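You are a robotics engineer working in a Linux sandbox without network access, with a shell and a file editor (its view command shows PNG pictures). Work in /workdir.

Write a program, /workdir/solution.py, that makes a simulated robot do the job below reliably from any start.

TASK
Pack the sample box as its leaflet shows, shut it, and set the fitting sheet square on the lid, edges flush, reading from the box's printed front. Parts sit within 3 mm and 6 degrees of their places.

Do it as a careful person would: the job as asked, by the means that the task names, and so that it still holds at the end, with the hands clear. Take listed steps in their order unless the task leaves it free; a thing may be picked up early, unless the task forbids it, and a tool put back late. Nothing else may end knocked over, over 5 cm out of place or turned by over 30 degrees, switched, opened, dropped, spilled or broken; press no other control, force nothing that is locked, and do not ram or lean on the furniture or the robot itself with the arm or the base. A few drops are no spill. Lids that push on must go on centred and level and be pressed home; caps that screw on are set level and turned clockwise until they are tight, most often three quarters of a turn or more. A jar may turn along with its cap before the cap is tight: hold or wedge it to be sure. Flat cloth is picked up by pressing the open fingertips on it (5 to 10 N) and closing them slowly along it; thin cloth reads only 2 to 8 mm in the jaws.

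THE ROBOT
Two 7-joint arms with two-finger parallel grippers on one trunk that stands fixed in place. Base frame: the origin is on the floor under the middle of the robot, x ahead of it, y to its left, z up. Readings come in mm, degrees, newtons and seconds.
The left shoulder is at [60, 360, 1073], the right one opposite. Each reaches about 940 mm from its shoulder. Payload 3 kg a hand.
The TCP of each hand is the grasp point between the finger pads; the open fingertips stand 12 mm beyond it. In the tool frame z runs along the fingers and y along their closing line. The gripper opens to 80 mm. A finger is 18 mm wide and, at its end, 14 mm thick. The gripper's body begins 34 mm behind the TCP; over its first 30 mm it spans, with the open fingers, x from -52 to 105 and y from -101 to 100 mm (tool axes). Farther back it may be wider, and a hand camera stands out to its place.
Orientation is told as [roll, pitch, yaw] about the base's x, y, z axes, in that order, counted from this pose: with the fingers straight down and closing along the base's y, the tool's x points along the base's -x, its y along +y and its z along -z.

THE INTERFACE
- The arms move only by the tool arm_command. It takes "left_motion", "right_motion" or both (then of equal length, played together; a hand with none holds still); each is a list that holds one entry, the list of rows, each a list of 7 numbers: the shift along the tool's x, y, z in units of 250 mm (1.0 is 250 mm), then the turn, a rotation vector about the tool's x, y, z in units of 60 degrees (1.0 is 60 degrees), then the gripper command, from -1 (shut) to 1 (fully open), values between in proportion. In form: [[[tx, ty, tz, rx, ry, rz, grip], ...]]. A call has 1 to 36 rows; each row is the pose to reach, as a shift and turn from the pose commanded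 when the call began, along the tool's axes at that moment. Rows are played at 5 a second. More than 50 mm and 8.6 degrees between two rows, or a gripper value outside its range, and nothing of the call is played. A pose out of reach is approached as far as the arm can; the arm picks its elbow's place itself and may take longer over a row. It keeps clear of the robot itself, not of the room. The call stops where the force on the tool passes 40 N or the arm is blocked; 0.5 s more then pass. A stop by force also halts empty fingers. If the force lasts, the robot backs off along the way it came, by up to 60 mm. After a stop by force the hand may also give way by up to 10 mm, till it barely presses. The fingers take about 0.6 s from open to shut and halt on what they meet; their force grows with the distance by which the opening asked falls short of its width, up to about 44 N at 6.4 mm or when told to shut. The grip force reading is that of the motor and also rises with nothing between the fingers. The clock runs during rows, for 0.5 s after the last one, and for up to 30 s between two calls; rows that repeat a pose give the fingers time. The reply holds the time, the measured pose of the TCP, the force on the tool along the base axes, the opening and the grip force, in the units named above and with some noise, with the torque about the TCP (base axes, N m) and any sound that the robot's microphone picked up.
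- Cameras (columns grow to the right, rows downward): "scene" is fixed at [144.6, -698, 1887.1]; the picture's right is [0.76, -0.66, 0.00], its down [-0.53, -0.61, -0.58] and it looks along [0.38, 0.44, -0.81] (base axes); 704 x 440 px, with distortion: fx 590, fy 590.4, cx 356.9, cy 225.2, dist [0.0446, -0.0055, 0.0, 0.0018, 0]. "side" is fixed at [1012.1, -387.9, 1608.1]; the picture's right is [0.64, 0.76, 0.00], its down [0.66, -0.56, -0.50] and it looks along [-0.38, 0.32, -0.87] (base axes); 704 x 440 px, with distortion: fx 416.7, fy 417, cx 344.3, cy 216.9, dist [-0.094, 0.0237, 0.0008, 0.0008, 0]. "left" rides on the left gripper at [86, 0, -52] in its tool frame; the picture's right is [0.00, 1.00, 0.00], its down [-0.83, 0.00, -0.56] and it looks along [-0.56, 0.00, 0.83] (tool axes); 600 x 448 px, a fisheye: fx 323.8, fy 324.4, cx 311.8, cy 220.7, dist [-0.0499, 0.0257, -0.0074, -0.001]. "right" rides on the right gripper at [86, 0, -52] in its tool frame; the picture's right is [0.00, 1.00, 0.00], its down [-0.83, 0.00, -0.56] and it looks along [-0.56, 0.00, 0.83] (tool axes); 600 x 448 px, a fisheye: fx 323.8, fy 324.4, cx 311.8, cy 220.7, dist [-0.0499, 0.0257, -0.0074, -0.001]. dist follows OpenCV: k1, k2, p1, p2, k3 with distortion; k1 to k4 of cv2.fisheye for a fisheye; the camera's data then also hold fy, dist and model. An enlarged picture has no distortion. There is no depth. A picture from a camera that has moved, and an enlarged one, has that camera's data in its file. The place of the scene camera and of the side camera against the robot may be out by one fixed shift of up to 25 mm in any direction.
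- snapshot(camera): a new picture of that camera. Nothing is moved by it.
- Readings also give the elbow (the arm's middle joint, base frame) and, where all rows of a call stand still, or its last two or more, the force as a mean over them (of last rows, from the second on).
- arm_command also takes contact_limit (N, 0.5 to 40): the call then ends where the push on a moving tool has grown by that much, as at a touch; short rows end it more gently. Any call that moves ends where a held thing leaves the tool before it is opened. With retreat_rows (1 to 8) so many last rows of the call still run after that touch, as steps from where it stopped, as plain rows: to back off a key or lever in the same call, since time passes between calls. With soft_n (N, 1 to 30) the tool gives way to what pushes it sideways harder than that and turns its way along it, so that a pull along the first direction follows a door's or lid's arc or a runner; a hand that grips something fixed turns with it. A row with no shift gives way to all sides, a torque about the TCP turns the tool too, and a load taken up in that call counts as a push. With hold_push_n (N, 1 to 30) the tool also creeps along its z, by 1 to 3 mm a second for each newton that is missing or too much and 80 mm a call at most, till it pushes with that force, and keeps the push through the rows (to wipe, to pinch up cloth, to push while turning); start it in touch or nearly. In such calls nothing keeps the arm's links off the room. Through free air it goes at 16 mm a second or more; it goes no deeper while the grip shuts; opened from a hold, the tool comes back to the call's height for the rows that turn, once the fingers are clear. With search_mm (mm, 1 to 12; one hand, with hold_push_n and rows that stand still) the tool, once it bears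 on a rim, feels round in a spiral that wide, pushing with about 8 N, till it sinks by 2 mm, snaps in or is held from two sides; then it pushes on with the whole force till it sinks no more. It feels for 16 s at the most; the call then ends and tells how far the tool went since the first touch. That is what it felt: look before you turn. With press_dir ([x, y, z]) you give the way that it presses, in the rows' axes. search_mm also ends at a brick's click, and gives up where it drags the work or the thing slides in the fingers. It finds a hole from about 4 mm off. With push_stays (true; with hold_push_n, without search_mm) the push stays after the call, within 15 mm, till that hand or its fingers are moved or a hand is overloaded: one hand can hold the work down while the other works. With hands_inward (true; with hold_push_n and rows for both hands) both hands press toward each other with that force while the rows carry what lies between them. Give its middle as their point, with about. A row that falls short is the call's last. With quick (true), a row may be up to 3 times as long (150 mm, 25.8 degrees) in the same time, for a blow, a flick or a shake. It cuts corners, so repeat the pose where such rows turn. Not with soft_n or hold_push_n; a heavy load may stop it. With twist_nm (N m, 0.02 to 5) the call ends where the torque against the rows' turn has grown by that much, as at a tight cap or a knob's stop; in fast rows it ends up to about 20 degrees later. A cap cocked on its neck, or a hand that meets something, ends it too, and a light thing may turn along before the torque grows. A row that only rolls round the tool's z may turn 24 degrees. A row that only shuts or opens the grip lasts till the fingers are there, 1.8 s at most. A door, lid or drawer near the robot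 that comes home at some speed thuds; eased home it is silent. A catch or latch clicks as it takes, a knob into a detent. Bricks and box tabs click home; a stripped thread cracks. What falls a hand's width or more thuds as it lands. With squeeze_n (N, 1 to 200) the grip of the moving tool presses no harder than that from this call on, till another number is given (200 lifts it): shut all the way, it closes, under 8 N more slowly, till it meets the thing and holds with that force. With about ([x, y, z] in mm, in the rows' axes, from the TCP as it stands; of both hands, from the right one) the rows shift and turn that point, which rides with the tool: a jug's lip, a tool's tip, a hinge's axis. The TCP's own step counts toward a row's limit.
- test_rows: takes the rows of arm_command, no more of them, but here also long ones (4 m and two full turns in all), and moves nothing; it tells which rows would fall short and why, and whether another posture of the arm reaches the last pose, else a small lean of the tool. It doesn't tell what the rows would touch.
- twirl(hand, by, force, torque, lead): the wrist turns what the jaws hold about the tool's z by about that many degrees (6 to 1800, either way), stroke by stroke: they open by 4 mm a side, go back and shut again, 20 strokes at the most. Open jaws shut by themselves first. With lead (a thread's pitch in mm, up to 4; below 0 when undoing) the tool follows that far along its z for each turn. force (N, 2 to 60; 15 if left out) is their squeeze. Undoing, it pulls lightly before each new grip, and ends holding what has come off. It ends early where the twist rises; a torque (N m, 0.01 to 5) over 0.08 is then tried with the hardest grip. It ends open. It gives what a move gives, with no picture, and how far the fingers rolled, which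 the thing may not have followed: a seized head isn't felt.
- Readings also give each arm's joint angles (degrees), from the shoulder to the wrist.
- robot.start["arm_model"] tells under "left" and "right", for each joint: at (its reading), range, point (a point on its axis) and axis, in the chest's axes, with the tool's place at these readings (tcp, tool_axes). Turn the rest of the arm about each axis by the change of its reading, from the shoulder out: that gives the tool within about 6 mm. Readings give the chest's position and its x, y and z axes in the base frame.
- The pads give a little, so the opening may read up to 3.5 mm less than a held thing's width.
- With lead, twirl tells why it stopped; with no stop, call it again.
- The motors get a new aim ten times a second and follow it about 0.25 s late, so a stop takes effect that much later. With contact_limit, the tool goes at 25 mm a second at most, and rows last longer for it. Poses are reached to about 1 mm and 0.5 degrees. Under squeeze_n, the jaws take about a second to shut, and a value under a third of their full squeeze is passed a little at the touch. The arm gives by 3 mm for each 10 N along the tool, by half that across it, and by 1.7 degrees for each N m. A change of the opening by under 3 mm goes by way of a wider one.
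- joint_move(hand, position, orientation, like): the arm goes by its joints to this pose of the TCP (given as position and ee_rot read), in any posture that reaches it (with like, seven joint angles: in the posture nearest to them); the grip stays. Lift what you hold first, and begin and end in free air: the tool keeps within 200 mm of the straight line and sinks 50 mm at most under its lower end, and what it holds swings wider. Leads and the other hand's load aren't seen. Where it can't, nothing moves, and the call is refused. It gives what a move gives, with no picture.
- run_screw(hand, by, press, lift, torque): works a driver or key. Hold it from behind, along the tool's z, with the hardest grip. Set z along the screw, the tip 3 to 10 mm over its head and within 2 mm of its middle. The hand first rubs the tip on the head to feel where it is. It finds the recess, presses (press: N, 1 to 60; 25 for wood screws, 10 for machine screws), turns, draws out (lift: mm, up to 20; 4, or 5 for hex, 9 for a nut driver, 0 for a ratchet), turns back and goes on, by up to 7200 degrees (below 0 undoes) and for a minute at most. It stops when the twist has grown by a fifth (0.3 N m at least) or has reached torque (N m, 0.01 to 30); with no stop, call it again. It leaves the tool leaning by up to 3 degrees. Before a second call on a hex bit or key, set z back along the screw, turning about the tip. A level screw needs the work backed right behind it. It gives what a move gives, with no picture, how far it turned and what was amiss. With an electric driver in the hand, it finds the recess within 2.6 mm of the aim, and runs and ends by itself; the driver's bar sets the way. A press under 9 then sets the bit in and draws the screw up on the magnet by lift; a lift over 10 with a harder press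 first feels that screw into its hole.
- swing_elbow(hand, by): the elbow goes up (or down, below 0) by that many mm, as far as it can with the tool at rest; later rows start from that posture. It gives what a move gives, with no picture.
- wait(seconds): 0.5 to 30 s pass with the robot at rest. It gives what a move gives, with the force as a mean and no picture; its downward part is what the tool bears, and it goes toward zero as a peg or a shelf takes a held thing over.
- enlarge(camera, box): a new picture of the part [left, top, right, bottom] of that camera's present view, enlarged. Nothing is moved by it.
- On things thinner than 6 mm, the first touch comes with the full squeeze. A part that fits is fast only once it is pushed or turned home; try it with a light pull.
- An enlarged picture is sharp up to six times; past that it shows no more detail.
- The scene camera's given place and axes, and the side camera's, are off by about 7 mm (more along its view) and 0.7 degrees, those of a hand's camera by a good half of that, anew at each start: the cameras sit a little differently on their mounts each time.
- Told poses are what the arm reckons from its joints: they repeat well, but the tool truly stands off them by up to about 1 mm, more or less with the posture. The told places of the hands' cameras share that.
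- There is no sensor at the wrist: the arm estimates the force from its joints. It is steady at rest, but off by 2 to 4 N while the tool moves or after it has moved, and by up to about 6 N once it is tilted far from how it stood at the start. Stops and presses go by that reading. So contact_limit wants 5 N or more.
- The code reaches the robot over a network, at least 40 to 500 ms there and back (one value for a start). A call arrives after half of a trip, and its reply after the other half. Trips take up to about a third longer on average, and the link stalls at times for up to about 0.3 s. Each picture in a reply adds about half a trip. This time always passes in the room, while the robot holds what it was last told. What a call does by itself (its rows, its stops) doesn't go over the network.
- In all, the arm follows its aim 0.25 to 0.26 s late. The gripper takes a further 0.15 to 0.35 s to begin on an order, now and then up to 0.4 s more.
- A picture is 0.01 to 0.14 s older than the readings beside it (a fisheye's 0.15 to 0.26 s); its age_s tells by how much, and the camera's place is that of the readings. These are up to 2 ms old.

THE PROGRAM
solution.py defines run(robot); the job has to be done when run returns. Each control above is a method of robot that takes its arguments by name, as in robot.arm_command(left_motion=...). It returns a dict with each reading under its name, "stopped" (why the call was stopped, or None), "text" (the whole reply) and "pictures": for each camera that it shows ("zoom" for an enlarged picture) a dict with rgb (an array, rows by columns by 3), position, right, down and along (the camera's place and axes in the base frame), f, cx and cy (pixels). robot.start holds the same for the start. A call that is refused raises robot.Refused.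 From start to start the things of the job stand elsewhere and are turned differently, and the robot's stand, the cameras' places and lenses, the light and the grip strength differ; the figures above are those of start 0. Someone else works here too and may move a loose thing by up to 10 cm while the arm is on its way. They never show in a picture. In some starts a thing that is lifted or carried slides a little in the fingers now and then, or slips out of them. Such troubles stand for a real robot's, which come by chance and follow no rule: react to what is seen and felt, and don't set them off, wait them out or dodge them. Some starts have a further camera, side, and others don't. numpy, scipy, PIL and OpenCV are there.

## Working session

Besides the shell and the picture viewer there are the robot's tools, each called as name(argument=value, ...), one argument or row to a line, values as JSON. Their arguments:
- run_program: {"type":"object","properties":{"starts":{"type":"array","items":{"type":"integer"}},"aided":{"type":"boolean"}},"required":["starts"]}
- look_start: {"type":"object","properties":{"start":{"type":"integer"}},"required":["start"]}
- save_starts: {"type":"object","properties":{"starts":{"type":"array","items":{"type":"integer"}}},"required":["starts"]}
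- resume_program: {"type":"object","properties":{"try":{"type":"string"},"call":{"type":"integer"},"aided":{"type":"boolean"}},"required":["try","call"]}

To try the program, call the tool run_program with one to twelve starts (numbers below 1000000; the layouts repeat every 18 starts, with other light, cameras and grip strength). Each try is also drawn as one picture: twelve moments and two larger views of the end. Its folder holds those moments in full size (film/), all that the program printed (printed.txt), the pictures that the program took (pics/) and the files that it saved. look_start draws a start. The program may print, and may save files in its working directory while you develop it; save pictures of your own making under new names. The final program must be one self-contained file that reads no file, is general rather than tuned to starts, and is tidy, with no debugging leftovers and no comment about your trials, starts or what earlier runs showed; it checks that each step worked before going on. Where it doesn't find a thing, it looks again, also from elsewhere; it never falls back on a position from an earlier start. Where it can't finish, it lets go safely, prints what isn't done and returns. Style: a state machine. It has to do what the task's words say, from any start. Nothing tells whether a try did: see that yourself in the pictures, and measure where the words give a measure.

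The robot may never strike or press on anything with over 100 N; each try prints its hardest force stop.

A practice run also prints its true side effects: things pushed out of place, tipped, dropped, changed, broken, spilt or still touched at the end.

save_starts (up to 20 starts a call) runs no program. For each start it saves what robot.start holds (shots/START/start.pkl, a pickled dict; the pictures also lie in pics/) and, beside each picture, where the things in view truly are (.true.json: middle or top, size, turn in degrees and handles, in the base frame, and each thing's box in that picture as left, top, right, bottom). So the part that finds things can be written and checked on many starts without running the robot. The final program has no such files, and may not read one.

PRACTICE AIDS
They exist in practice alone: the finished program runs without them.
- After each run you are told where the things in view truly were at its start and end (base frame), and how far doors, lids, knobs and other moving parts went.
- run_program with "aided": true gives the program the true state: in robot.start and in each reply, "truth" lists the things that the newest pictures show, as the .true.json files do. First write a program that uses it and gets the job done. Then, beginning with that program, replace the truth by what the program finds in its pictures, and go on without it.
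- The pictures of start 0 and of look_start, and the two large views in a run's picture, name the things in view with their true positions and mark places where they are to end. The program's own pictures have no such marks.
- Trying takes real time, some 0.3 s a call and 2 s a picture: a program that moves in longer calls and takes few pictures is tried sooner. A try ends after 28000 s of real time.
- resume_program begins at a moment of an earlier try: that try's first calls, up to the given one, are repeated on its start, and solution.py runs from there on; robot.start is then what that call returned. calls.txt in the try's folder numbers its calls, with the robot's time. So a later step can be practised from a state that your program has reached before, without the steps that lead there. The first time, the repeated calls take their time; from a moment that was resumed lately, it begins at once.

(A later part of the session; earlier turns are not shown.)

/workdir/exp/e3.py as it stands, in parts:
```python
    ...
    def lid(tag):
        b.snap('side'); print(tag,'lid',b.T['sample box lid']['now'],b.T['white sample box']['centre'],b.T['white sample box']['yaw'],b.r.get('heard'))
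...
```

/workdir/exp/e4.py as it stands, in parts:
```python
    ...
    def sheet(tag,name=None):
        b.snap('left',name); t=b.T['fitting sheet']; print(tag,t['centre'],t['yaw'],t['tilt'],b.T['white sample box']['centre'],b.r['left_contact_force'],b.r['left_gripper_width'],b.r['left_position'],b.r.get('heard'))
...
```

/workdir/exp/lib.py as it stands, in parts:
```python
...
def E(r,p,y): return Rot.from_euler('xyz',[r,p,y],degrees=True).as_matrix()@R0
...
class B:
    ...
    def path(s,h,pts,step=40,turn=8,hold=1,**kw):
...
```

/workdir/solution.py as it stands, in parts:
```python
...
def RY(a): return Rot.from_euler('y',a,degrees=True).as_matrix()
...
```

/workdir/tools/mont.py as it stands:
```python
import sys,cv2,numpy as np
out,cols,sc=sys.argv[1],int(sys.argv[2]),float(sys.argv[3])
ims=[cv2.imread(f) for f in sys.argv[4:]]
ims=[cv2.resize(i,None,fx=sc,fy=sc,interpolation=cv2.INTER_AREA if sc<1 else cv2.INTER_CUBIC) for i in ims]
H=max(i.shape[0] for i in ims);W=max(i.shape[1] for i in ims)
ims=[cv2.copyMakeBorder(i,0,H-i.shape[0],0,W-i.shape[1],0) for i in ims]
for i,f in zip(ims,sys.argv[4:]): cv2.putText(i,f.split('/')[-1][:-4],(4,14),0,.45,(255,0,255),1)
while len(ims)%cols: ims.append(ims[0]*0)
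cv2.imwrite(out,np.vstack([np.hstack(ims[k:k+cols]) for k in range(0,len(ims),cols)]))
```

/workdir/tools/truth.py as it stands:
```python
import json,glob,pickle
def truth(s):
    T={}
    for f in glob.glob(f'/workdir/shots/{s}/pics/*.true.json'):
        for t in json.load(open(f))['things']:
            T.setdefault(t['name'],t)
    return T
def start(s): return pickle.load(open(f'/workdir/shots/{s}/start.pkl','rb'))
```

View /tmp/a.png

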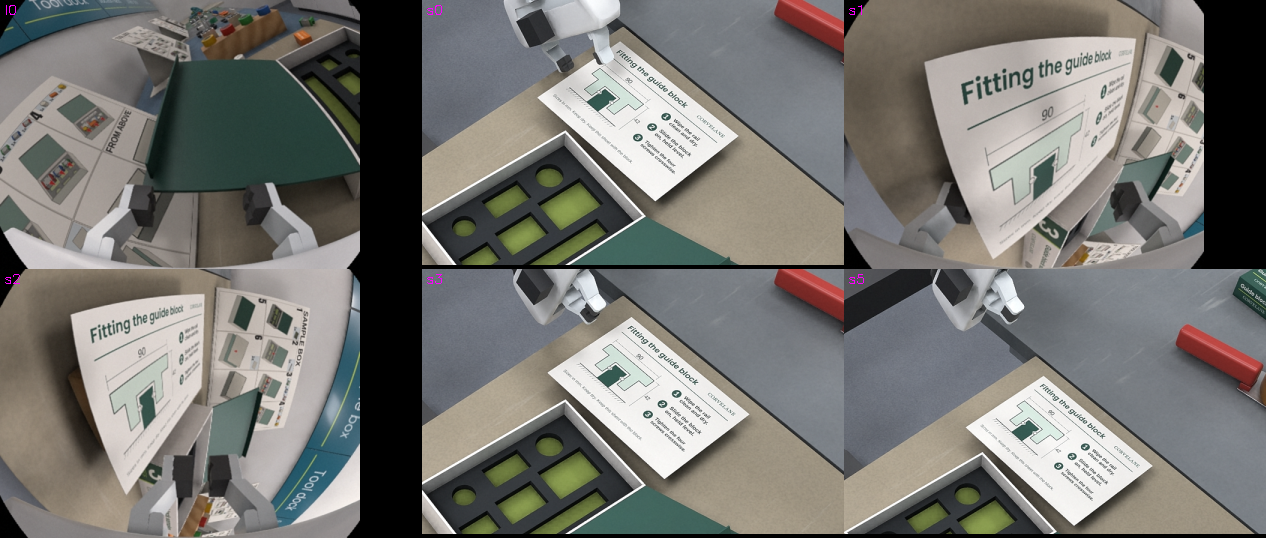

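```bash
cd /workdir; rm -f /tmp/a.png; python3 -c "
import sys; sys.path.insert(0,'tools'); sys.path.insert(0,'exp')
from truth import *; from lib import *
for s in [0,1,2,3,7,11,17]:
    d=start(s)
    for h in ['left','right']:
        c=d['pictures'][h]; R=E(*d[h+'_ee_rot']); print(s,h,(R.T@(c['position']-d[h+'_position'])).round(1),(R.T@c['along']).round(3),c['f'],c['cx'],c['cy'],c['rgb'].shape,c['model'],d[h+'_gripper_width'])
"; cd runs/008_start11; python3 ../../tools/mont.py /tmp/a.png 4 0.6 R?.png L?.png; cat printed.txt; python3 -c "
import json; print(json.load(open('T.json'))['sample box leaflet'])"
```

```text
0 left [ 85.9   0.  -52.3] [-0.562  0.001  0.827] 323.8 311.8 220.7 (448, 600, 3) fisheye 80.0
0 right [ 85.9  -0.2 -51.1] [-0.562  0.001  0.827] 323.8 311.8 220.7 (448, 600, 3) fisheye 80.0
1 left [ 86.3  -0.4 -52.3] [-0.562  0.     0.827] 323.8 311.8 220.7 (448, 600, 3) fisheye 79.9
1 right [ 86.3   0.1 -50.8] [-0.563  0.001  0.827] 323.8 311.8 220.7 (448, 600, 3) fisheye 79.9
2 left [ 85.9   0.  -52.4] [-0.564  0.002  0.826] 323.8 311.8 220.7 (448, 600, 3) fisheye 79.9
2 right [ 86.2   0.1 -51.1] [-0.564  0.002  0.826] 323.8 311.8 220.7 (448, 600, 3) fisheye 79.9
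3 left [ 86.3  -0.1 -52.4] [-0.563 -0.001  0.827] 323.8 311.8 220.7 (448, 600, 3) fisheye 80.0
3 right [ 86.5  -0.2 -50.8] [-0.562 -0.001  0.827] 323.8 311.8 220.7 (448, 600, 3) fisheye 80.0
7 left [ 86.6  -0.4 -52.2] [-0.562 -0.001  0.827] 323.8 311.8 220.7 (448, 600, 3) fisheye 80.1
7 right [ 86.8  -0.1 -51.1] [-0.564 -0.002  0.826] 323.8 311.8 220.7 (448, 600, 3) fisheye 80.1
11 left [ 86.6  -0.  -52.4] [-0.562 -0.001  0.827] 323.8 311.8 220.7 (448, 600, 3) fisheye 80.0
11 right [ 86.6  -0.  -50.6] [-0.562 -0.001  0.827] 323.8 311.8 220.7 (448, 600, 3) fisheye 80.0
17 left [ 86.3  -0.2 -52.3] [-0.562 -0.     0.827] 323.8 311.8 220.7 (448, 600, 3) fisheye 80.0
17 right [ 86.2  -0.2 -50.8] [-0.561  0.     0.828] 323.8 311.8 220.7 (448, 600, 3) fisheye 80.0
{'name': 'sample box leaflet', 'centre': [1062.0, -198.0, 863.0], 'size': [420.0, 193.0, 265.0], 'yaw': -81.0, 'tilt': 0, 'foot_top_z': [730.0, 995.0]}
```

View /tmp/a.png

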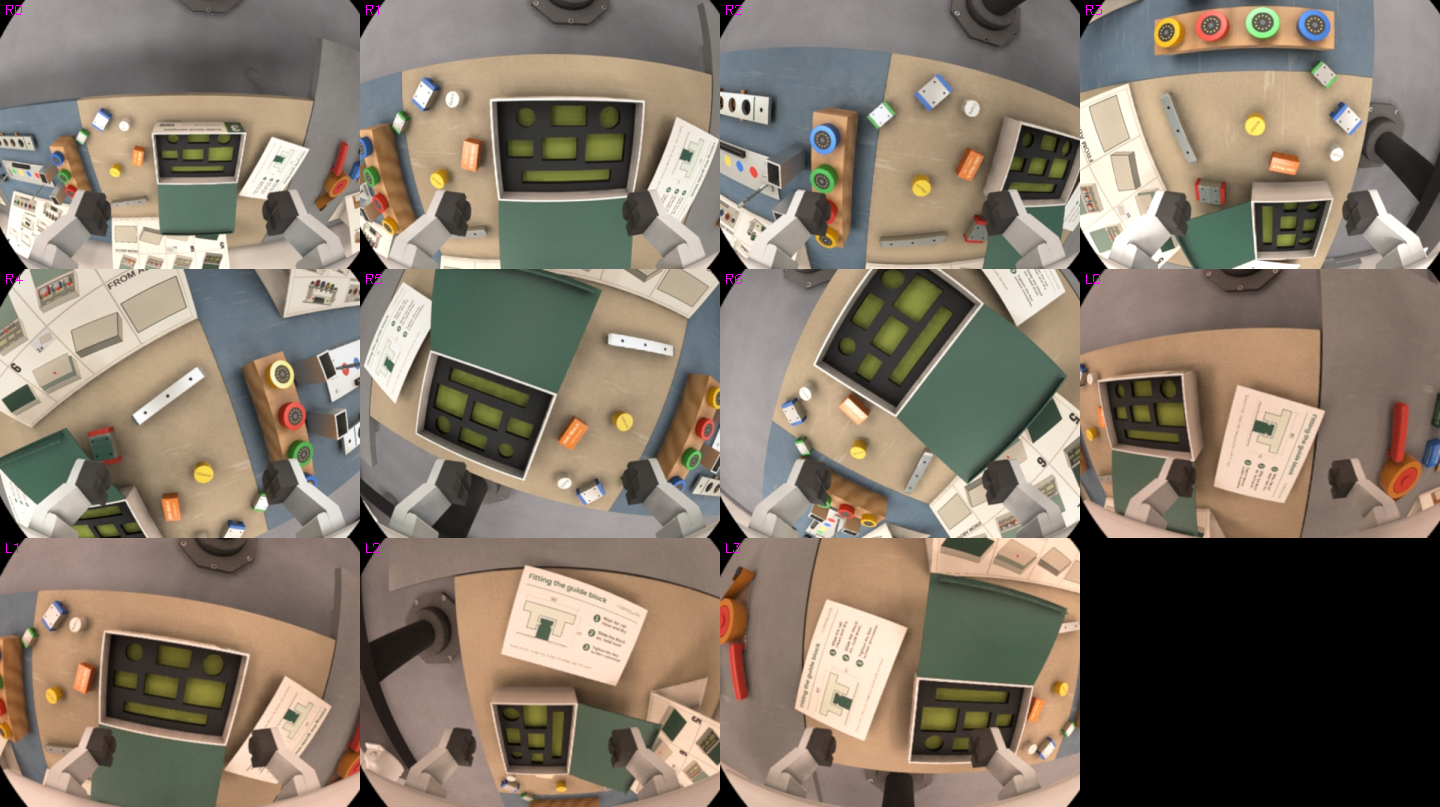

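```bash
cd /workdir; mkdir -p src
cat > src/10_base.py <<'E'
"""Pack the sample box as its leaflet shows, shut it and square the fitting sheet on its lid.

Lengths are in mm and angles in degrees. Poses are 4 x 4 matrices. The box's frame lies on the
table under the middle of the box, with x toward the hinge and y to the left of someone who faces
the printed front.
"""
from dataclasses import dataclass, field

import cv2
import numpy as np
from scipy.optimize import least_squares
from scipy.spatial.transform import Rotation

HANDS = ("right", "left")


class Trouble(Exception):
    """A step that cannot be finished."""


# ---------------------------------------------------------------- geometry

def shift(x=0.0, y=0.0, z=0.0):
    pose = np.eye(4)
    pose[:3, 3] = x, y, z
    return pose


def turn(x=0.0, y=0.0, z=0.0):
    """The rotation with this rotation vector."""
    pose = np.eye(4)
    pose[:3, :3] = Rotation.from_rotvec([x, y, z], degrees=True).as_matrix()
    return pose


def inverse(pose):
    back = np.eye(4)
    back[:3, :3] = pose[:3, :3].T
    back[:3, 3] = -pose[:3, :3].T @ pose[:3, 3]
    return back


def place_of(pose):
    return pose[:3, 3]


def turn_of(pose):
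    only = pose.copy()
    only[:3, 3] = 0
    return only


def rotvec(pose):
    return Rotation.from_matrix(pose[:3, :3]).as_rotvec(degrees=True)


def carry(pose, points):
    return np.asarray(points, float) @ pose[:3, :3].T + pose[:3, 3]


def nudge(step):
    """The small motion with these three shifts and three turns."""
    return shift(*step[:3]) @ turn(*step[3:6])


def gap(a, b):
    """The distance and the angle between two poses."""
    between = inverse(a) @ b
    return np.linalg.norm(place_of(between)), np.linalg.norm(rotvec(between))


def heading(pose):
    return np.degrees(np.arctan2(pose[1, 0], pose[0, 0]))


def wrap(angle, period=360.0):
    return (angle + period / 2) % period - period / 2


def unit(vectors):
    return vectors / np.maximum(np.linalg.norm(vectors, axis=-1, keepdims=True), 1e-9)


def sin(angle):
    return np.sin(np.radians(angle))


def cos(angle):
    return np.cos(np.radians(angle))


def cuboid(pose, x, y, z):
    """A cuboid, as its middle's pose and its half sizes, from its spans in the given frame."""
    spans = np.array([x, y, z], float)
    return pose @ shift(*spans.mean(1)), np.abs(spans[:, 1] - spans[:, 0]) / 2


def screened(eye, points, cuboids):
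    """Which points have one of the cuboids between them and the eye."""
    hidden = np.zeros(points.shape[:-1], bool)
    for pose, half in cuboids:
        start = carry(inverse(pose), eye)
        way = (points - eye) @ pose[:3, :3]
        way[np.abs(way) < 1e-9] = 1e-9
        low, high = (-half - start) / way, (half - start) / way
        enter, leave = np.minimum(low, high).max(-1), np.maximum(low, high).min(-1)
        hidden |= (enter < leave) & (enter < 1) & (leave > 0)
    return hidden


# ---------------------------------------------------------------- the arms

FINGERS_DOWN = np.diag([-1.0, 1.0, -1.0, 1.0])
TIP = 12.0
FULL_OPENING = 80.0
WRIST_BACK, WRIST_ASIDE = 207.0, 88.0
LONGEST_REACH = 706.0
ROWS_A_CALL = 36


def tool_pose(place, yaw=0.0, pitch=0.0, roll=0.0):
    """The tool pointing down, pitched about its closing line, rolled, and yawed."""
    return shift(*place) @ turn(z=yaw) @ turn(x=roll) @ turn(y=pitch) @ FINGERS_DOWN


def yaw_and_lean(pose):
    """Splits the tool's turn into a yaw and the lean that is left in the yawed frame."""
    whole = turn_of(pose) @ FINGERS_DOWN
    _, _, z, w = Rotation.from_matrix(whole[:3, :3]).as_quat()
    yaw = np.degrees(2 * np.arctan2(z, w))
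    return yaw, rotvec(turn(z=-yaw) @ whole)


class Arm:
    """One arm: its readings, its reach and its moves."""

    def __init__(self, robot, name, readings):
        self.robot, self.name, self.readings = robot, name, readings
        self.side = 1 if name == "left" else -1
        self.jaws = self.opening
        chest = np.array(readings["chest position"], float)
        self.shoulder = chest + robot.start["arm_model"][name]["point"][0]

    @property
    def pose(self):
        pose = shift(*self.readings[self.name + "_position"])
        pose[:3, :3] = Rotation.from_euler("xyz", self.readings[self.name + "_ee_rot"], degrees=True).as_matrix()
        return pose @ FINGERS_DOWN

    @property
    def opening(self):
        return self.readings[self.name + "_gripper_width"]

    @property
    def force(self):
        return np.array(self.readings[self.name + "_contact_force"], float)

    def wrist(self, pose):
        """Where the wrist's middle lies when it faces the shoulder."""
        axis = pose[:3, 2]
        hub = place_of(pose) - WRIST_BACK * axis
        inward = self.shoulder - hub
        return hub + WRIST_ASIDE * unit(inward - axis * (inward @ axis))

    def stretch(self, pose):
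        return np.linalg.norm(self.wrist(pose) - self.shoulder)

    def middle_yaw(self, pose):
        """The tool's yaw at this place with the last joint in the middle of its range."""
        out = self.wrist(pose) - self.shoulder
        return np.degrees(np.arctan2(out[1], out[0])) - 45 * self.side

    def wind(self, pose):
        """About how far the last joint stands from the middle of its range."""
        return wrap(yaw_and_lean(pose)[0] - self.middle_yaw(pose))

    def reaches(self, pose):
        return self.stretch(pose) < LONGEST_REACH and abs(self.wind(pose)) < 150

    def line(self, start, end, step=45.0, swing=8.0):
        """Poses along a straight way; the yaw goes round the side that the last joint allows."""
        yaws = [self.middle_yaw(pose) + self.wind(pose) for pose in (start, end)]
        if abs(wrap(yaws[1] - yaws[0])) < 25:
            yaws[1] = yaws[0] + wrap(yaws[1] - yaws[0])
        leans = [yaw_and_lean(pose)[1] for pose in (start, end)]
        angle = np.hypot(yaws[1] - yaws[0], 1.3 * np.linalg.norm(leans[1] - leans[0]))
        count = int(max(gap(start, end)[0] / step, angle / swing)) + 1

        def mix(pair, share):
            return pair[0] + (pair[1] - pair[0]) * share
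        return [shift(*mix((place_of(start), place_of(end)), share)) @ turn(z=mix(yaws, share))
                @ turn(*mix(leans, share)) @ FINGERS_DOWN for share in np.arange(1, count + 1) / count]

    def way(self, stops, step=45.0, swing=8.0, start=None):
        poses, last = [], self.pose if start is None else start
        for stop in stops:
            poses += self.line(last, stop, step, swing)
            last = stop
        return poses

    def rows(self, poses, jaws):
        back = inverse(self.pose)
        return [[*(place_of(back @ pose) / 250).tolist(), *(rotvec(back @ pose) / 60).tolist(),
                 float(np.clip(width / 40 - 1, -1, 1))] for pose, width in zip(poses, jaws)]

    def command(self, rows, **options):
        reply = self.robot.arm_command(**{self.name + "_motion": [rows]}, **options)
        self.readings.update(reply)
        return not reply["stopped"]

    def play(self, poses, jaws=None, **options):
        """Runs through the poses; tells whether the tool got to the last one."""
        jaws = list(np.broadcast_to(self.jaws if jaws is None else jaws, len(poses)))
        poses, jaws = poses + poses[-1:], jaws + jaws[-1:]
        for batch in np.array_split(np.arange(len(poses)), -(-len(poses) // ROWS_A_CALL)):
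            distance, angle = gap(self.pose, poses[batch[0]])
            if distance > 49.5 or angle > 8.5:
                return False
            self.jaws = jaws[batch[-1]]
            if not self.command(self.rows([poses[i] for i in batch], [jaws[i] for i in batch]), **options):
                return False
        distance, angle = gap(self.pose, poses[-1])
        return distance < 6 and angle < 3

    def move(self, *stops, jaws=None, step=45.0, swing=7.5, **options):
        return self.play(self.way(stops, step, swing), jaws, **options)

    def settle(self, pose, within=0.3, angle=0.15):
        """Takes up what a move has left over."""
        for _ in range(3):
            distance, off = gap(self.pose, pose)
            if distance < within and off < angle or not self.move(pose):
                return

    def grip(self, width, **options):
        self.jaws = width
        return self.command([[0.0] * 6 + [float(np.clip(width / 40 - 1, -1, 1))]] * 2, **options)

    def can_follow(self, stops):
        """Asks the robot whether the arm can go through these poses from where it is."""
        poses = self.way(stops, 400.0, 40.0)[:ROWS_A_CALL]
        try:
            reply = self.robot.test_rows(**{self.name + "_motion": [self.rows(poses, [self.jaws] * len(poses))]})
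        except self.robot.Refused:
            return False
        return "fall short" not in reply["text"]

    def rest(self, seconds=0.5):
        self.readings.update(self.robot.wait(seconds=seconds))
E
cat > exp/e5.py <<'E'
import json
CAMP=np.array([86.,0,-52])
def run(robot):
    rd=dict(robot.start); A={h:Arm(robot,h,rd) for h in HANDS}; T={}
    def note(r):
        for t in r.get('truth',[]): T[t['name']]=t
    note(rd)
    def save(h,z,key,name):
        note(z); p=z['pictures'][key]; cv2.imwrite(name+'.png',p['rgb'][:,:,::-1])
        d={k:(v.tolist() if hasattr(v,'tolist') else v) for k,v in p.items() if k!='rgb'}
        d['tool']=A[h].pose.tolist(); d['width']=A[h].opening; json.dump(d,open(name+'.json','w'))
    def view(h,cam,yaw,tilt,name,zoom=None):
        a=A[h]; Q=tool_pose([0,0,0],yaw,34.2-tilt); Q=shift(*(np.array(cam)-carry(Q,CAMP)))@Q
        while a.stretch(Q)>690: Q=shift(*(5*unit((a.shoulder-a.wrist(Q))*[1,1,0])))@Q
        if not a.move(Q): print(name,'short',gap(a.pose,Q),a.wind(Q),rd[h+'_joint angles'],rd['text'][:200].split('time_s')[0])
        if zoom: save(h,robot.enlarge(camera=h,box=zoom),'zoom',name)
        elif name: save(h,robot.snapshot(camera=h),h,name)
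    view('left',[330,400,1150],0,34.2,None)
    view('right',[430,-130,1180],0,22,'R0')
    t=T['white sample box']; yaw=t['yaw']+90; Bx=shift(*t['centre'][:2],730)@turn(z=yaw)
    for i,(x,y,z,yw,tl) in enumerate([(0,20,330,-45,22),(-70,-30,320,0,10),(-70,-280,330,10,10),(50,-330,330,90,20),(180,-250,350,160,0),(110,-80,340,195,8)]):
        view('right',carry(Bx,[x,y,z]),yaw+yw,tl,'R%d'%(i+1))
    rng=np.random.default_rng(int(t['centre'][0]))
    for i,n in enumerate(['sample rail',*rng.choice(['large show block','medium show block','small show block','orange seal pack'],2,replace=False),rng.choice(['yellow grease pot','white cap pot'])]):
        p=np.array(T[n]['centre']); yw=T[n]['yaw']
        if not n.endswith('pot'): yw=wrap(yw-70,180)+70
        else: yw=60
        view('right',p+carry(turn(z=yw),[-90,0,255]),yw,20,'Z%d'%i,[212,120,412,320])
    view('right',[330,-400,1150],0,34.2,None)
    for i,(x,y,z,yw,tl) in enumerate([(-80,10,320,10,12),(-90,230,330,0,12),(20,280,330,-90,22),(110,130,340,-175,8)]):
        view('left',carry(Bx,[x,y,z]),yaw+yw,tl,'L%d'%i)
    json.dump(T,open('T.json','w'))
E
cat > mk.sh <<'E'
cd /workdir
python3 - "$@" <<'P'
import sys,glob
parts=[open(f).read().strip('\n') for f in sorted(glob.glob('src/*.py'))]
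open('build.py','w').write('\n\n\n'.join(parts)+'\n')
parts+=[open(f'exp/{n}.py').read().strip('\n') for n in sys.argv[1:]]
open('solution.py','w').write('\n\n\n'.join(parts)+'\n')
P
python3 -m py_compile solution.py
E
sh mk.sh e5
```

```text
(no output)
```

run_program(
  starts=[1,2,3,4,6,7,10,13,16,17],
  aided=true,
)

```text
start 1: the program ran to its end; ended at 45 s after 32 calls; force stops 0; side effects: none; picture: runs/009_start1/film.png
truly, at the start (base frame, mm): white sample box middle [684.0, 89.0, 759.0], turned -100.0 degrees; sample rail middle [829.0, -166.0, 740.0], turned 175.0 degrees; large show block middle [767.0, -83.0, 743.0], turned 97.0 degrees; medium show block middle [537.0, -218.0, 741.0], turned -39.0 degrees; small show block middle [673.0, -137.0, 740.0], turned 61.0 degrees; yellow grease pot middle [536.0, -56.0, 744.0], turned 30.0 degrees; white cap pot middle [843.0, -217.0, 743.0], turned 149.0 degrees; orange seal pack middle [620.0, -106.0, 742.0], turned -91.0 degrees; fitting sheet middle [708.0, 332.0, 765.0], turned 11.0 degrees; blue camera head middle [622.0, -288.0, 779.0], turned -90.0 degrees; sheet rest middle [708.0, 332.0, 747.0], turned -73.0 degrees; green magnet head middle [684.0, -288.0, 781.0], turned -90.0 degrees; red probe head middle [746.0, -288.0, 775.0], turned -90.0 degrees; tool block middle [715.0, -288.0, 763.0], turned -90.0 degrees; dock post middle [695.0, -378.0, 775.0], turned -94.0 degrees; sample box lid middle [828.0, 64.0, 827.0], turned to 150.0 degrees (shut 0.0, open 150.0)
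truly, at the end (base frame, mm): white sample box middle [684.0, 89.0, 759.0], turned -100.0 degrees; sample rail middle [829.0, -166.0, 740.0], turned 175.0 degrees; large show block middle [767.0, -83.0, 743.0], turned 97.0 degrees; medium show block middle [537.0, -218.0, 741.0], turned -39.0 degrees; small show block middle [673.0, -137.0, 740.0], turned 61.0 degrees; yellow grease pot middle [536.0, -56.0, 744.0], turned 30.0 degrees; white cap pot middle [843.0, -217.0, 743.0], turned 149.0 degrees; orange seal pack middle [620.0, -106.0, 742.0], turned -91.0 degrees; fitting sheet middle [708.0, 332.0, 765.0], turned 11.0 degrees; sample box lid middle [828.0, 64.0, 827.0], turned to 150.0 degrees (shut 0.0, open 150.0); sheet rest middle [708.0, 332.0, 747.0], turned -73.0 degrees; sample box leaflet middle [1039.0, 37.0, 863.0], turned -85.0 degrees; blue camera head middle [622.0, -288.0, 779.0], turned -90.0 degrees; green magnet head middle [684.0, -288.0, 781.0], turned -90.0 degrees; dock post middle [695.0, -378.0, 775.0], turned -94.0 degrees; dock beam middle [610.0, -598.0, 747.0], turned -90.0 degrees
truly, parts that move: sample box lid turns from 0 (shut) to 150 (open) degrees: 150 at the start, 150 to 150 on the way, 150 at the end

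start 2: the program ran to its end; ended at 43 s after 32 calls; force stops 0; side effects: none; picture: runs/009_start2/film.png
truly, at the start (base frame, mm): white sample box middle [643.0, -8.0, 759.0], turned -98.0 degrees; sample rail middle [800.0, -215.0, 740.0], turned -48.0 degrees; large show block middle [669.0, -236.0, 743.0], turned -90.0 degrees; medium show block middle [574.0, -249.0, 741.0], turned 75.0 degrees; small show block middle [673.0, -314.0, 740.0], turned -111.0 degrees; yellow grease pot middle [486.0, 23.0, 744.0], turned 130.0 degrees; white cap pot middle [467.0, -138.0, 743.0], turned -177.0 degrees; orange seal pack middle [563.0, -176.0, 742.0], turned -110.0 degrees; fitting sheet middle [708.0, 239.0, 765.0], turned -26.0 degrees; blue camera head middle [572.0, -388.0, 779.0], turned -90.0 degrees; green magnet head middle [634.0, -388.0, 781.0], turned -90.0 degrees; red probe head middle [696.0, -388.0, 775.0], turned -90.0 degrees; dock post middle [645.0, -478.0, 775.0], turned -94.0 degrees; tool block middle [665.0, -388.0, 763.0], turned -90.0 degrees; sample box lid middle [788.0, -28.0, 827.0], turned to 150.0 degrees (shut 0.0, open 150.0); yellow nozzle head middle [758.0, -388.0, 776.0], turned -90.0 degrees
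truly, at the end (base frame, mm): white sample box middle [643.0, -8.0, 759.0], turned -98.0 degrees; sample rail middle [800.0, -215.0, 740.0], turned -48.0 degrees; large show block middle [669.0, -236.0, 743.0], turned -90.0 degrees; medium show block middle [574.0, -249.0, 741.0], turned 75.0 degrees; small show block middle [673.0, -314.0, 740.0], turned -111.0 degrees; yellow grease pot middle [486.0, 23.0, 744.0], turned 130.0 degrees; white cap pot middle [467.0, -138.0, 743.0], turned -177.0 degrees; orange seal pack middle [563.0, -176.0, 742.0], turned -110.0 degrees; fitting sheet middle [708.0, 239.0, 765.0], turned -26.0 degrees; sample box lid middle [788.0, -28.0, 827.0], turned to 150.0 degrees (shut 0.0, open 150.0); sheet rest middle [708.0, 239.0, 747.0], turned -110.0 degrees; sample box leaflet middle [1013.0, 66.0, 863.0], turned -92.0 degrees; blue camera head middle [572.0, -388.0, 779.0], turned -90.0 degrees; green magnet head middle [634.0, -388.0, 781.0], turned -90.0 degrees; dock post middle [645.0, -478.0, 775.0], turned -94.0 degrees; red probe head middle [696.0, -388.0, 775.0], turned -90.0 degrees
truly, parts that move: sample box lid turns from 0 (shut) to 150 (open) degrees: 150 at the start, 150 to 150 on the way, 150 at the end

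start 3: the program ran to its end; ended at 58 s after 32 calls; force stops 0; side effects: none; picture: runs/009_start3/film.png
truly, at the start (base frame, mm): white sample box middle [579.0, -33.0, 759.0], turned -92.0 degrees; sample rail middle [772.0, -231.0, 740.0], turned -19.0 degrees; large show block middle [655.0, -207.0, 743.0], turned -68.0 degrees; medium show block middle [628.0, -340.0, 741.0], turned 100.0 degrees; small show block middle [767.0, 10.0, 740.0], turned 89.0 degrees; yellow grease pot middle [482.0, -233.0, 744.0], turned -100.0 degrees; white cap pot middle [507.0, -377.0, 743.0], turned 55.0 degrees; orange seal pack middle [557.0, -210.0, 742.0], turned -161.0 degrees; fitting sheet middle [750.0, 175.0, 765.0], turned -3.0 degrees; blue camera head middle [572.0, -438.0, 779.0], turned -90.0 degrees; green magnet head middle [634.0, -438.0, 781.0], turned -90.0 degrees; red probe head middle [696.0, -438.0, 775.0], turned -90.0 degrees; tool block middle [665.0, -438.0, 763.0], turned -90.0 degrees; sample box lid middle [725.0, -38.0, 827.0], turned to 150.0 degrees (shut 0.0, open 150.0); sheet rest middle [750.0, 175.0, 747.0], turned -87.0 degrees; yellow nozzle head middle [758.0, -438.0, 776.0], turned -90.0 degrees
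truly, at the end (base frame, mm): white sample box middle [579.0, -33.0, 759.0], turned -92.0 degrees; sample rail middle [772.0, -231.0, 740.0], turned -19.0 degrees; large show block middle [655.0, -207.0, 743.0], turned -68.0 degrees; medium show block middle [628.0, -340.0, 741.0], turned 100.0 degrees; small show block middle [767.0, 10.0, 740.0], turned 89.0 degrees; yellow grease pot middle [482.0, -233.0, 744.0], turned -100.0 degrees; white cap pot middle [507.0, -377.0, 743.0], turned 55.0 degrees; orange seal pack middle [557.0, -210.0, 742.0], turned -161.0 degrees; fitting sheet middle [750.0, 175.0, 765.0], turned -3.0 degrees; sample box lid middle [725.0, -38.0, 827.0], turned to 150.0 degrees (shut 0.0, open 150.0); blue camera head middle [572.0, -438.0, 779.0], turned -90.0 degrees; green magnet head middle [634.0, -438.0, 781.0], turned -90.0 degrees; red probe head middle [696.0, -438.0, 775.0], turned -90.0 degrees; dock post middle [645.0, -528.0, 775.0], turned -94.0 degrees; tool block middle [665.0, -438.0, 763.0], turned -90.0 degrees
truly, parts that move: sample box lid turns from 0 (shut) to 150 (open) degrees: 150 at the start, 150 to 150 on the way, 150 at the end

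start 4: the program ran to its end; ended at 46 s after 32 calls; force stops 0; side effects: none; picture: runs/009_start4/film.png
truly, at the start (base frame, mm): white sample box middle [585.0, -50.0, 759.0], turned -93.0 degrees; sample rail middle [812.0, -141.0, 740.0], turned -111.0 degrees; large show block middle [708.0, -214.0, 743.0], turned -62.0 degrees; medium show block middle [492.0, -217.0, 741.0], turned 134.0 degrees; small show block middle [809.0, -305.0, 740.0], turned -28.0 degrees; yellow grease pot middle [652.0, -363.0, 744.0], turned 39.0 degrees; white cap pot middle [657.0, -304.0, 743.0], turned -178.0 degrees; orange seal pack middle [563.0, -263.0, 742.0], turned -98.0 degrees; fitting sheet middle [660.0, 163.0, 765.0], turned 5.0 degrees; sheet rest middle [660.0, 163.0, 747.0], turned -79.0 degrees; sample box lid middle [731.0, -56.0, 827.0], turned to 150.0 degrees (shut 0.0, open 150.0); blue camera head middle [572.0, -438.0, 779.0], turned -90.0 degrees; green magnet head middle [634.0, -438.0, 781.0], turned -90.0 degrees; red probe head middle [696.0, -438.0, 775.0], turned -90.0 degrees; tool block middle [665.0, -438.0, 763.0], turned -90.0 degrees; yellow nozzle head middle [758.0, -438.0, 776.0], turned -90.0 degrees
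truly, at the end (base frame, mm): white sample box middle [585.0, -50.0, 759.0], turned -93.0 degrees; sample rail middle [812.0, -141.0, 740.0], turned -111.0 degrees; large show block middle [708.0, -214.0, 743.0], turned -62.0 degrees; medium show block middle [492.0, -217.0, 741.0], turned 134.0 degrees; small show block middle [809.0, -305.0, 740.0], turned -28.0 degrees; yellow grease pot middle [652.0, -363.0, 744.0], turned 39.0 degrees; white cap pot middle [657.0, -304.0, 743.0], turned -178.0 degrees; orange seal pack middle [563.0, -263.0, 742.0], turned -98.0 degrees; fitting sheet middle [660.0, 163.0, 765.0], turned 5.0 degrees; sample box lid middle [731.0, -56.0, 827.0], turned to 150.0 degrees (shut 0.0, open 150.0); sheet rest middle [660.0, 163.0, 747.0], turned -79.0 degrees; blue camera head middle [572.0, -438.0, 779.0], turned -90.0 degrees; green magnet head middle [634.0, -438.0, 781.0], turned -90.0 degrees; sample box leaflet middle [1003.0, 9.0, 863.0], turned -85.0 degrees; red probe head middle [696.0, -438.0, 775.0], turned -90.0 degrees; dock post middle [645.0, -528.0, 775.0], turned -94.0 degrees
truly, parts that move: sample box lid turns from 0 (shut) to 150 (open) degrees: 150 at the start, 150 to 150 on the way, 150 at the end

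start 6: the program ran to its end; ended at 43 s after 32 calls; force stops 0; side effects: none; picture: runs/009_start6/film.png
truly, at the start (base frame, mm): white sample box middle [621.0, -54.0, 759.0], turned -91.0 degrees; sample rail middle [830.0, -331.0, 740.0], turned -44.0 degrees; large show block middle [637.0, -219.0, 743.0], turned 55.0 degrees; medium show block middle [777.0, -99.0, 741.0], turned -148.0 degrees; small show block middle [680.0, -318.0, 740.0], turned -113.0 degrees; yellow grease pot middle [484.0, -215.0, 744.0], turned 28.0 degrees; white cap pot middle [487.0, -339.0, 743.0], turned 72.0 degrees; orange seal pack middle [484.0, -138.0, 742.0], turned -115.0 degrees; fitting sheet middle [600.0, 154.0, 765.0], turned 1.0 degrees; blue camera head middle [572.0, -438.0, 779.0], turned -90.0 degrees; sheet rest middle [600.0, 154.0, 747.0], turned -83.0 degrees; sample box lid middle [767.0, -55.0, 827.0], turned to 150.0 degrees (shut 0.0, open 150.0); green magnet head middle [634.0, -438.0, 781.0], turned -90.0 degrees; red probe head middle [696.0, -438.0, 775.0], turned -90.0 degrees; tool block middle [665.0, -438.0, 763.0], turned -90.0 degrees; dock post middle [645.0, -528.0, 775.0], turned -94.0 degrees
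truly, at the end (base frame, mm): white sample box middle [621.0, -54.0, 759.0], turned -91.0 degrees; sample rail middle [830.0, -331.0, 740.0], turned -44.0 degrees; large show block middle [637.0, -219.0, 743.0], turned 55.0 degrees; medium show block middle [777.0, -99.0, 741.0], turned -148.0 degrees; small show block middle [680.0, -318.0, 740.0], turned -113.0 degrees; yellow grease pot middle [484.0, -215.0, 744.0], turned 28.0 degrees; white cap pot middle [487.0, -339.0, 743.0], turned 72.0 degrees; orange seal pack middle [484.0, -138.0, 742.0], turned -115.0 degrees; fitting sheet middle [600.0, 154.0, 765.0], turned 1.0 degrees; sample box lid middle [767.0, -55.0, 827.0], turned to 150.0 degrees (shut 0.0, open 150.0); sheet rest middle [600.0, 154.0, 747.0], turned -83.0 degrees; blue camera head middle [572.0, -438.0, 779.0], turned -90.0 degrees; sample box leaflet middle [1003.0, -24.0, 863.0], turned -93.0 degrees; green magnet head middle [634.0, -438.0, 781.0], turned -90.0 degrees; red probe head middle [696.0, -438.0, 775.0], turned -90.0 degrees; dock post middle [645.0, -528.0, 775.0], turned -94.0 degrees
truly, parts that move: sample box lid turns from 0 (shut) to 150 (open) degrees: 150 at the start, 150 to 150 on the way, 150 at the end

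start 7: the program ran to its end; ended at 49 s after 32 calls; force stops 0; side effects: none; picture: runs/009_start7/film.png
truly, at the start (base frame, mm): white sample box middle [576.0, -79.0, 759.0], turned -88.0 degrees; sample rail middle [842.0, -341.0, 740.0], turned -137.0 degrees; large show block middle [758.0, -136.0, 743.0], turned 132.0 degrees; medium show block middle [497.0, -338.0, 741.0], turned 147.0 degrees; small show block middle [730.0, -273.0, 740.0], turned -91.0 degrees; yellow grease pot middle [647.0, -291.0, 744.0], turned 23.0 degrees; white cap pot middle [570.0, -375.0, 743.0], turned 40.0 degrees; orange seal pack middle [524.0, -247.0, 742.0], turned 21.0 degrees; fitting sheet middle [726.0, 159.0, 765.0], turned -6.0 degrees; sheet rest middle [726.0, 159.0, 747.0], turned -90.0 degrees; sample box lid middle [722.0, -73.0, 827.0], turned to 150.0 degrees (shut 0.0, open 150.0); blue camera head middle [572.0, -438.0, 779.0], turned -90.0 degrees; green magnet head middle [634.0, -438.0, 781.0], turned -90.0 degrees; red probe head middle [696.0, -438.0, 775.0], turned -90.0 degrees; tool block middle [665.0, -438.0, 763.0], turned -90.0 degrees; dock post middle [645.0, -528.0, 775.0], turned -94.0 degrees
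truly, at the end (base frame, mm): white sample box middle [576.0, -79.0, 759.0], turned -88.0 degrees; sample rail middle [842.0, -341.0, 740.0], turned -137.0 degrees; large show block middle [758.0, -136.0, 743.0], turned 132.0 degrees; medium show block middle [497.0, -338.0, 741.0], turned 147.0 degrees; small show block middle [730.0, -273.0, 740.0], turned -91.0 degrees; yellow grease pot middle [647.0, -291.0, 744.0], turned 23.0 degrees; white cap pot middle [570.0, -375.0, 743.0], turned 40.0 degrees; orange seal pack middle [524.0, -247.0, 742.0], turned 21.0 degrees; fitting sheet middle [726.0, 159.0, 765.0], turned -6.0 degrees; sample box lid middle [722.0, -73.0, 827.0], turned to 150.0 degrees (shut 0.0, open 150.0); sheet rest middle [726.0, 159.0, 747.0], turned -90.0 degrees; blue camera head middle [572.0, -438.0, 779.0], turned -90.0 degrees; green magnet head middle [634.0, -438.0, 781.0], turned -90.0 degrees; red probe head middle [696.0, -438.0, 775.0], turned -90.0 degrees; sample box leaflet middle [999.0, -57.0, 863.0], turned -92.0 degrees; dock post middle [645.0, -528.0, 775.0], turned -94.0 degrees
truly, parts that move: sample box lid turns from 0 (shut) to 150 (open) degrees: 150 at the start, 150 to 150 on the way, 150 at the end

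start 10: the program ran to its end; ended at 42 s after 32 calls; force stops 0; side effects: none; picture: runs/009_start10/film.png
truly, at the start (base frame, mm): white sample box middle [596.0, -53.0, 759.0], turned -79.0 degrees; sample rail middle [791.0, -312.0, 740.0], turned -91.0 degrees; large show block middle [691.0, -271.0, 743.0], turned -142.0 degrees; medium show block middle [866.0, -290.0, 741.0], turned -96.0 degrees; small show block middle [597.0, -349.0, 740.0], turned 125.0 degrees; yellow grease pot middle [477.0, -316.0, 744.0], turned -56.0 degrees; white cap pot middle [744.0, -357.0, 743.0], turned -140.0 degrees; orange seal pack middle [585.0, -265.0, 742.0], turned -101.0 degrees; fitting sheet middle [615.0, 190.0, 765.0], turned -17.0 degrees; blue camera head middle [572.0, -438.0, 779.0], turned -90.0 degrees; sample box lid middle [739.0, -25.0, 827.0], turned to 150.0 degrees (shut 0.0, open 150.0); sheet rest middle [615.0, 190.0, 747.0], turned -101.0 degrees; green magnet head middle [634.0, -438.0, 781.0], turned -90.0 degrees; red probe head middle [696.0, -438.0, 775.0], turned -90.0 degrees; tool block middle [665.0, -438.0, 763.0], turned -90.0 degrees; dock post middle [645.0, -528.0, 775.0], turned -94.0 degrees
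truly, at the end (base frame, mm): white sample box middle [596.0, -53.0, 759.0], turned -79.0 degrees; sample rail middle [791.0, -312.0, 740.0], turned -91.0 degrees; large show block middle [691.0, -271.0, 743.0], turned -142.0 degrees; medium show block middle [866.0, -290.0, 741.0], turned -96.0 degrees; small show block middle [597.0, -349.0, 740.0], turned 125.0 degrees; yellow grease pot middle [477.0, -316.0, 744.0], turned -56.0 degrees; white cap pot middle [744.0, -357.0, 743.0], turned -140.0 degrees; orange seal pack middle [585.0, -265.0, 742.0], turned -101.0 degrees; fitting sheet middle [615.0, 190.0, 765.0], turned -17.0 degrees; sample box lid middle [739.0, -25.0, 827.0], turned to 150.0 degrees (shut 0.0, open 150.0); sheet rest middle [615.0, 190.0, 747.0], turned -101.0 degrees; blue camera head middle [572.0, -438.0, 779.0], turned -90.0 degrees; green magnet head middle [634.0, -438.0, 781.0], turned -90.0 degrees; red probe head middle [696.0, -438.0, 775.0], turned -90.0 degrees; dock post middle [645.0, -528.0, 775.0], turned -94.0 degrees; tool block middle [665.0, -438.0, 763.0], turned -90.0 degrees
truly, parts that move: sample box lid turns from 0 (shut) to 150 (open) degrees: 150 at the start, 150 to 150 on the way, 150 at the end

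start 13: the program ran to its end; ended at 45 s after 32 calls; force stops 0; side effects: none; picture: runs/009_start13/film.png
truly, at the start (base frame, mm): white sample box middle [607.0, 49.0, 759.0], turned -90.0 degrees; sample rail middle [881.0, -265.0, 740.0], turned 42.0 degrees; large show block middle [484.0, -164.0, 743.0], turned 172.0 degrees; medium show block middle [588.0, -228.0, 741.0], turned 165.0 degrees; small show block middle [608.0, -138.0, 740.0], turned -72.0 degrees; yellow grease pot middle [755.0, -25.0, 744.0], turned -23.0 degrees; white cap pot middle [775.0, -192.0, 743.0], turned -119.0 degrees; orange seal pack middle [488.0, -4.0, 742.0], turned -60.0 degrees; fitting sheet middle [705.0, 288.0, 765.0], turned 10.0 degrees; blue camera head middle [572.0, -338.0, 779.0], turned -90.0 degrees; green magnet head middle [634.0, -338.0, 781.0], turned -90.0 degrees; red probe head middle [696.0, -338.0, 775.0], turned -90.0 degrees; sample box lid middle [753.0, 49.0, 827.0], turned to 150.0 degrees (shut 0.0, open 150.0); tool block middle [665.0, -338.0, 763.0], turned -90.0 degrees; sheet rest middle [705.0, 288.0, 747.0], turned -74.0 degrees; yellow nozzle head middle [758.0, -338.0, 776.0], turned -90.0 degrees
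truly, at the end (base frame, mm): white sample box middle [607.0, 49.0, 759.0], turned -90.0 degrees; sample rail middle [881.0, -265.0, 740.0], turned 42.0 degrees; large show block middle [484.0, -164.0, 743.0], turned 172.0 degrees; medium show block middle [588.0, -228.0, 741.0], turned 165.0 degrees; small show block middle [608.0, -138.0, 740.0], turned -72.0 degrees; yellow grease pot middle [755.0, -25.0, 744.0], turned -23.0 degrees; white cap pot middle [775.0, -192.0, 743.0], turned -119.0 degrees; orange seal pack middle [488.0, -4.0, 742.0], turned -60.0 degrees; fitting sheet middle [705.0, 288.0, 765.0], turned 10.0 degrees; sample box lid middle [753.0, 49.0, 827.0], turned to 150.0 degrees (shut 0.0, open 150.0); sheet rest middle [705.0, 288.0, 747.0], turned -74.0 degrees; blue camera head middle [572.0, -338.0, 779.0], turned -90.0 degrees; sample box leaflet middle [954.0, 50.0, 863.0], turned -88.0 degrees; green magnet head middle [634.0, -338.0, 781.0], turned -90.0 degrees; dock post middle [645.0, -428.0, 775.0], turned -94.0 degrees; red probe head middle [696.0, -338.0, 775.0], turned -90.0 degrees
truly, parts that move: sample box lid turns from 0 (shut) to 150 (open) degrees: 150 at the start, 150 to 150 on the way, 150 at the end

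start 16: the program ran to its end; ended at 52 s after 32 calls; force stops 0; side effects: none; picture: runs/009_start16/film.png
truly, at the start (base frame, mm): white sample box middle [628.0, 15.0, 759.0], turned -96.0 degrees; sample rail middle [800.0, -107.0, 740.0], turned 42.0 degrees; large show block middle [482.0, -113.0, 743.0], turned -72.0 degrees; medium show block middle [507.0, -232.0, 741.0], turned 86.0 degrees; small show block middle [639.0, -166.0, 740.0], turned 56.0 degrees; yellow grease pot middle [651.0, -301.0, 744.0], turned -163.0 degrees; white cap pot middle [813.0, -264.0, 743.0], turned 27.0 degrees; orange seal pack middle [561.0, -198.0, 742.0], turned -105.0 degrees; fitting sheet middle [680.0, 250.0, 765.0], turned -11.0 degrees; sheet rest middle [680.0, 250.0, 747.0], turned -95.0 degrees; blue camera head middle [572.0, -388.0, 779.0], turned -90.0 degrees; green magnet head middle [634.0, -388.0, 781.0], turned -90.0 degrees; sample box lid middle [773.0, 0.0, 827.0], turned to 150.0 degrees (shut 0.0, open 150.0); red probe head middle [696.0, -388.0, 775.0], turned -90.0 degrees; tool block middle [665.0, -388.0, 763.0], turned -90.0 degrees; dock post middle [645.0, -478.0, 775.0], turned -94.0 degrees
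truly, at the end (base frame, mm): white sample box middle [628.0, 15.0, 759.0], turned -96.0 degrees; sample rail middle [800.0, -107.0, 740.0], turned 42.0 degrees; large show block middle [482.0, -113.0, 743.0], turned -72.0 degrees; medium show block middle [507.0, -232.0, 741.0], turned 86.0 degrees; small show block middle [639.0, -166.0, 740.0], turned 56.0 degrees; yellow grease pot middle [651.0, -301.0, 744.0], turned -163.0 degrees; white cap pot middle [813.0, -264.0, 743.0], turned 27.0 degrees; orange seal pack middle [561.0, -198.0, 742.0], turned -105.0 degrees; fitting sheet middle [680.0, 250.0, 765.0], turned -11.0 degrees; sample box lid middle [773.0, 0.0, 827.0], turned to 150.0 degrees (shut 0.0, open 150.0); sheet rest middle [680.0, 250.0, 747.0], turned -95.0 degrees; blue camera head middle [572.0, -388.0, 779.0], turned -90.0 degrees; green magnet head middle [634.0, -388.0, 781.0], turned -90.0 degrees; sample box leaflet middle [1008.0, -14.0, 863.0], turned -86.0 degrees; dock post middle [645.0, -478.0, 775.0], turned -94.0 degrees; red probe head middle [696.0, -388.0, 775.0], turned -90.0 degrees
truly, parts that move: sample box lid turns from 0 (shut) to 150 (open) degrees: 150 at the start, 150 to 150 on the way, 150 at the end

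start 17: the program ran to its end; ended at 46 s after 32 calls; force stops 0; side effects: none; picture: runs/009_start17/film.png
truly, at the start (base frame, mm): white sample box middle [611.0, 85.0, 759.0], turned -88.0 degrees; sample rail middle [787.0, 6.0, 740.0], turned 20.0 degrees; large show block middle [486.0, 14.0, 743.0], turned 82.0 degrees; medium show block middle [718.0, -114.0, 741.0], turned -32.0 degrees; small show block middle [621.0, -136.0, 740.0], turned 39.0 degrees; yellow grease pot middle [490.0, -92.0, 744.0], turned -91.0 degrees; white cap pot middle [497.0, -195.0, 743.0], turned -63.0 degrees; orange seal pack middle [564.0, -86.0, 742.0], turned -89.0 degrees; fitting sheet middle [716.0, 315.0, 765.0], turned 4.0 degrees; blue camera head middle [572.0, -288.0, 779.0], turned -90.0 degrees; green magnet head middle [634.0, -288.0, 781.0], turned -90.0 degrees; red probe head middle [696.0, -288.0, 775.0], turned -90.0 degrees; tool block middle [665.0, -288.0, 763.0], turned -90.0 degrees; dock post middle [645.0, -378.0, 775.0], turned -94.0 degrees; yellow nozzle head middle [758.0, -288.0, 776.0], turned -90.0 degrees; dock post middle [745.0, -378.0, 775.0], turned -85.0 degrees
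truly, at the end (base frame, mm): white sample box middle [611.0, 85.0, 759.0], turned -88.0 degrees; sample rail middle [787.0, 6.0, 740.0], turned 20.0 degrees; large show block middle [486.0, 14.0, 743.0], turned 82.0 degrees; medium show block middle [718.0, -114.0, 741.0], turned -32.0 degrees; small show block middle [621.0, -136.0, 740.0], turned 39.0 degrees; yellow grease pot middle [490.0, -92.0, 744.0], turned -91.0 degrees; white cap pot middle [497.0, -195.0, 743.0], turned -63.0 degrees; orange seal pack middle [564.0, -86.0, 742.0], turned -89.0 degrees; fitting sheet middle [716.0, 315.0, 765.0], turned 4.0 degrees; sample box lid middle [757.0, 89.0, 827.0], turned to 150.0 degrees (shut 0.0, open 150.0); sheet rest middle [716.0, 315.0, 747.0], turned -80.0 degrees; blue camera head middle [572.0, -288.0, 779.0], turned -90.0 degrees; green magnet head middle [634.0, -288.0, 781.0], turned -90.0 degrees; sample box leaflet middle [1000.0, 91.0, 863.0], turned -84.0 degrees; dock post middle [645.0, -378.0, 775.0], turned -94.0 degrees; red probe head middle [696.0, -288.0, 775.0], turned -90.0 degrees
truly, parts that move: sample box lid turns from 0 (shut) to 150 (open) degrees: 150 at the start, 150 to 150 on the way, 150 at the end
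```

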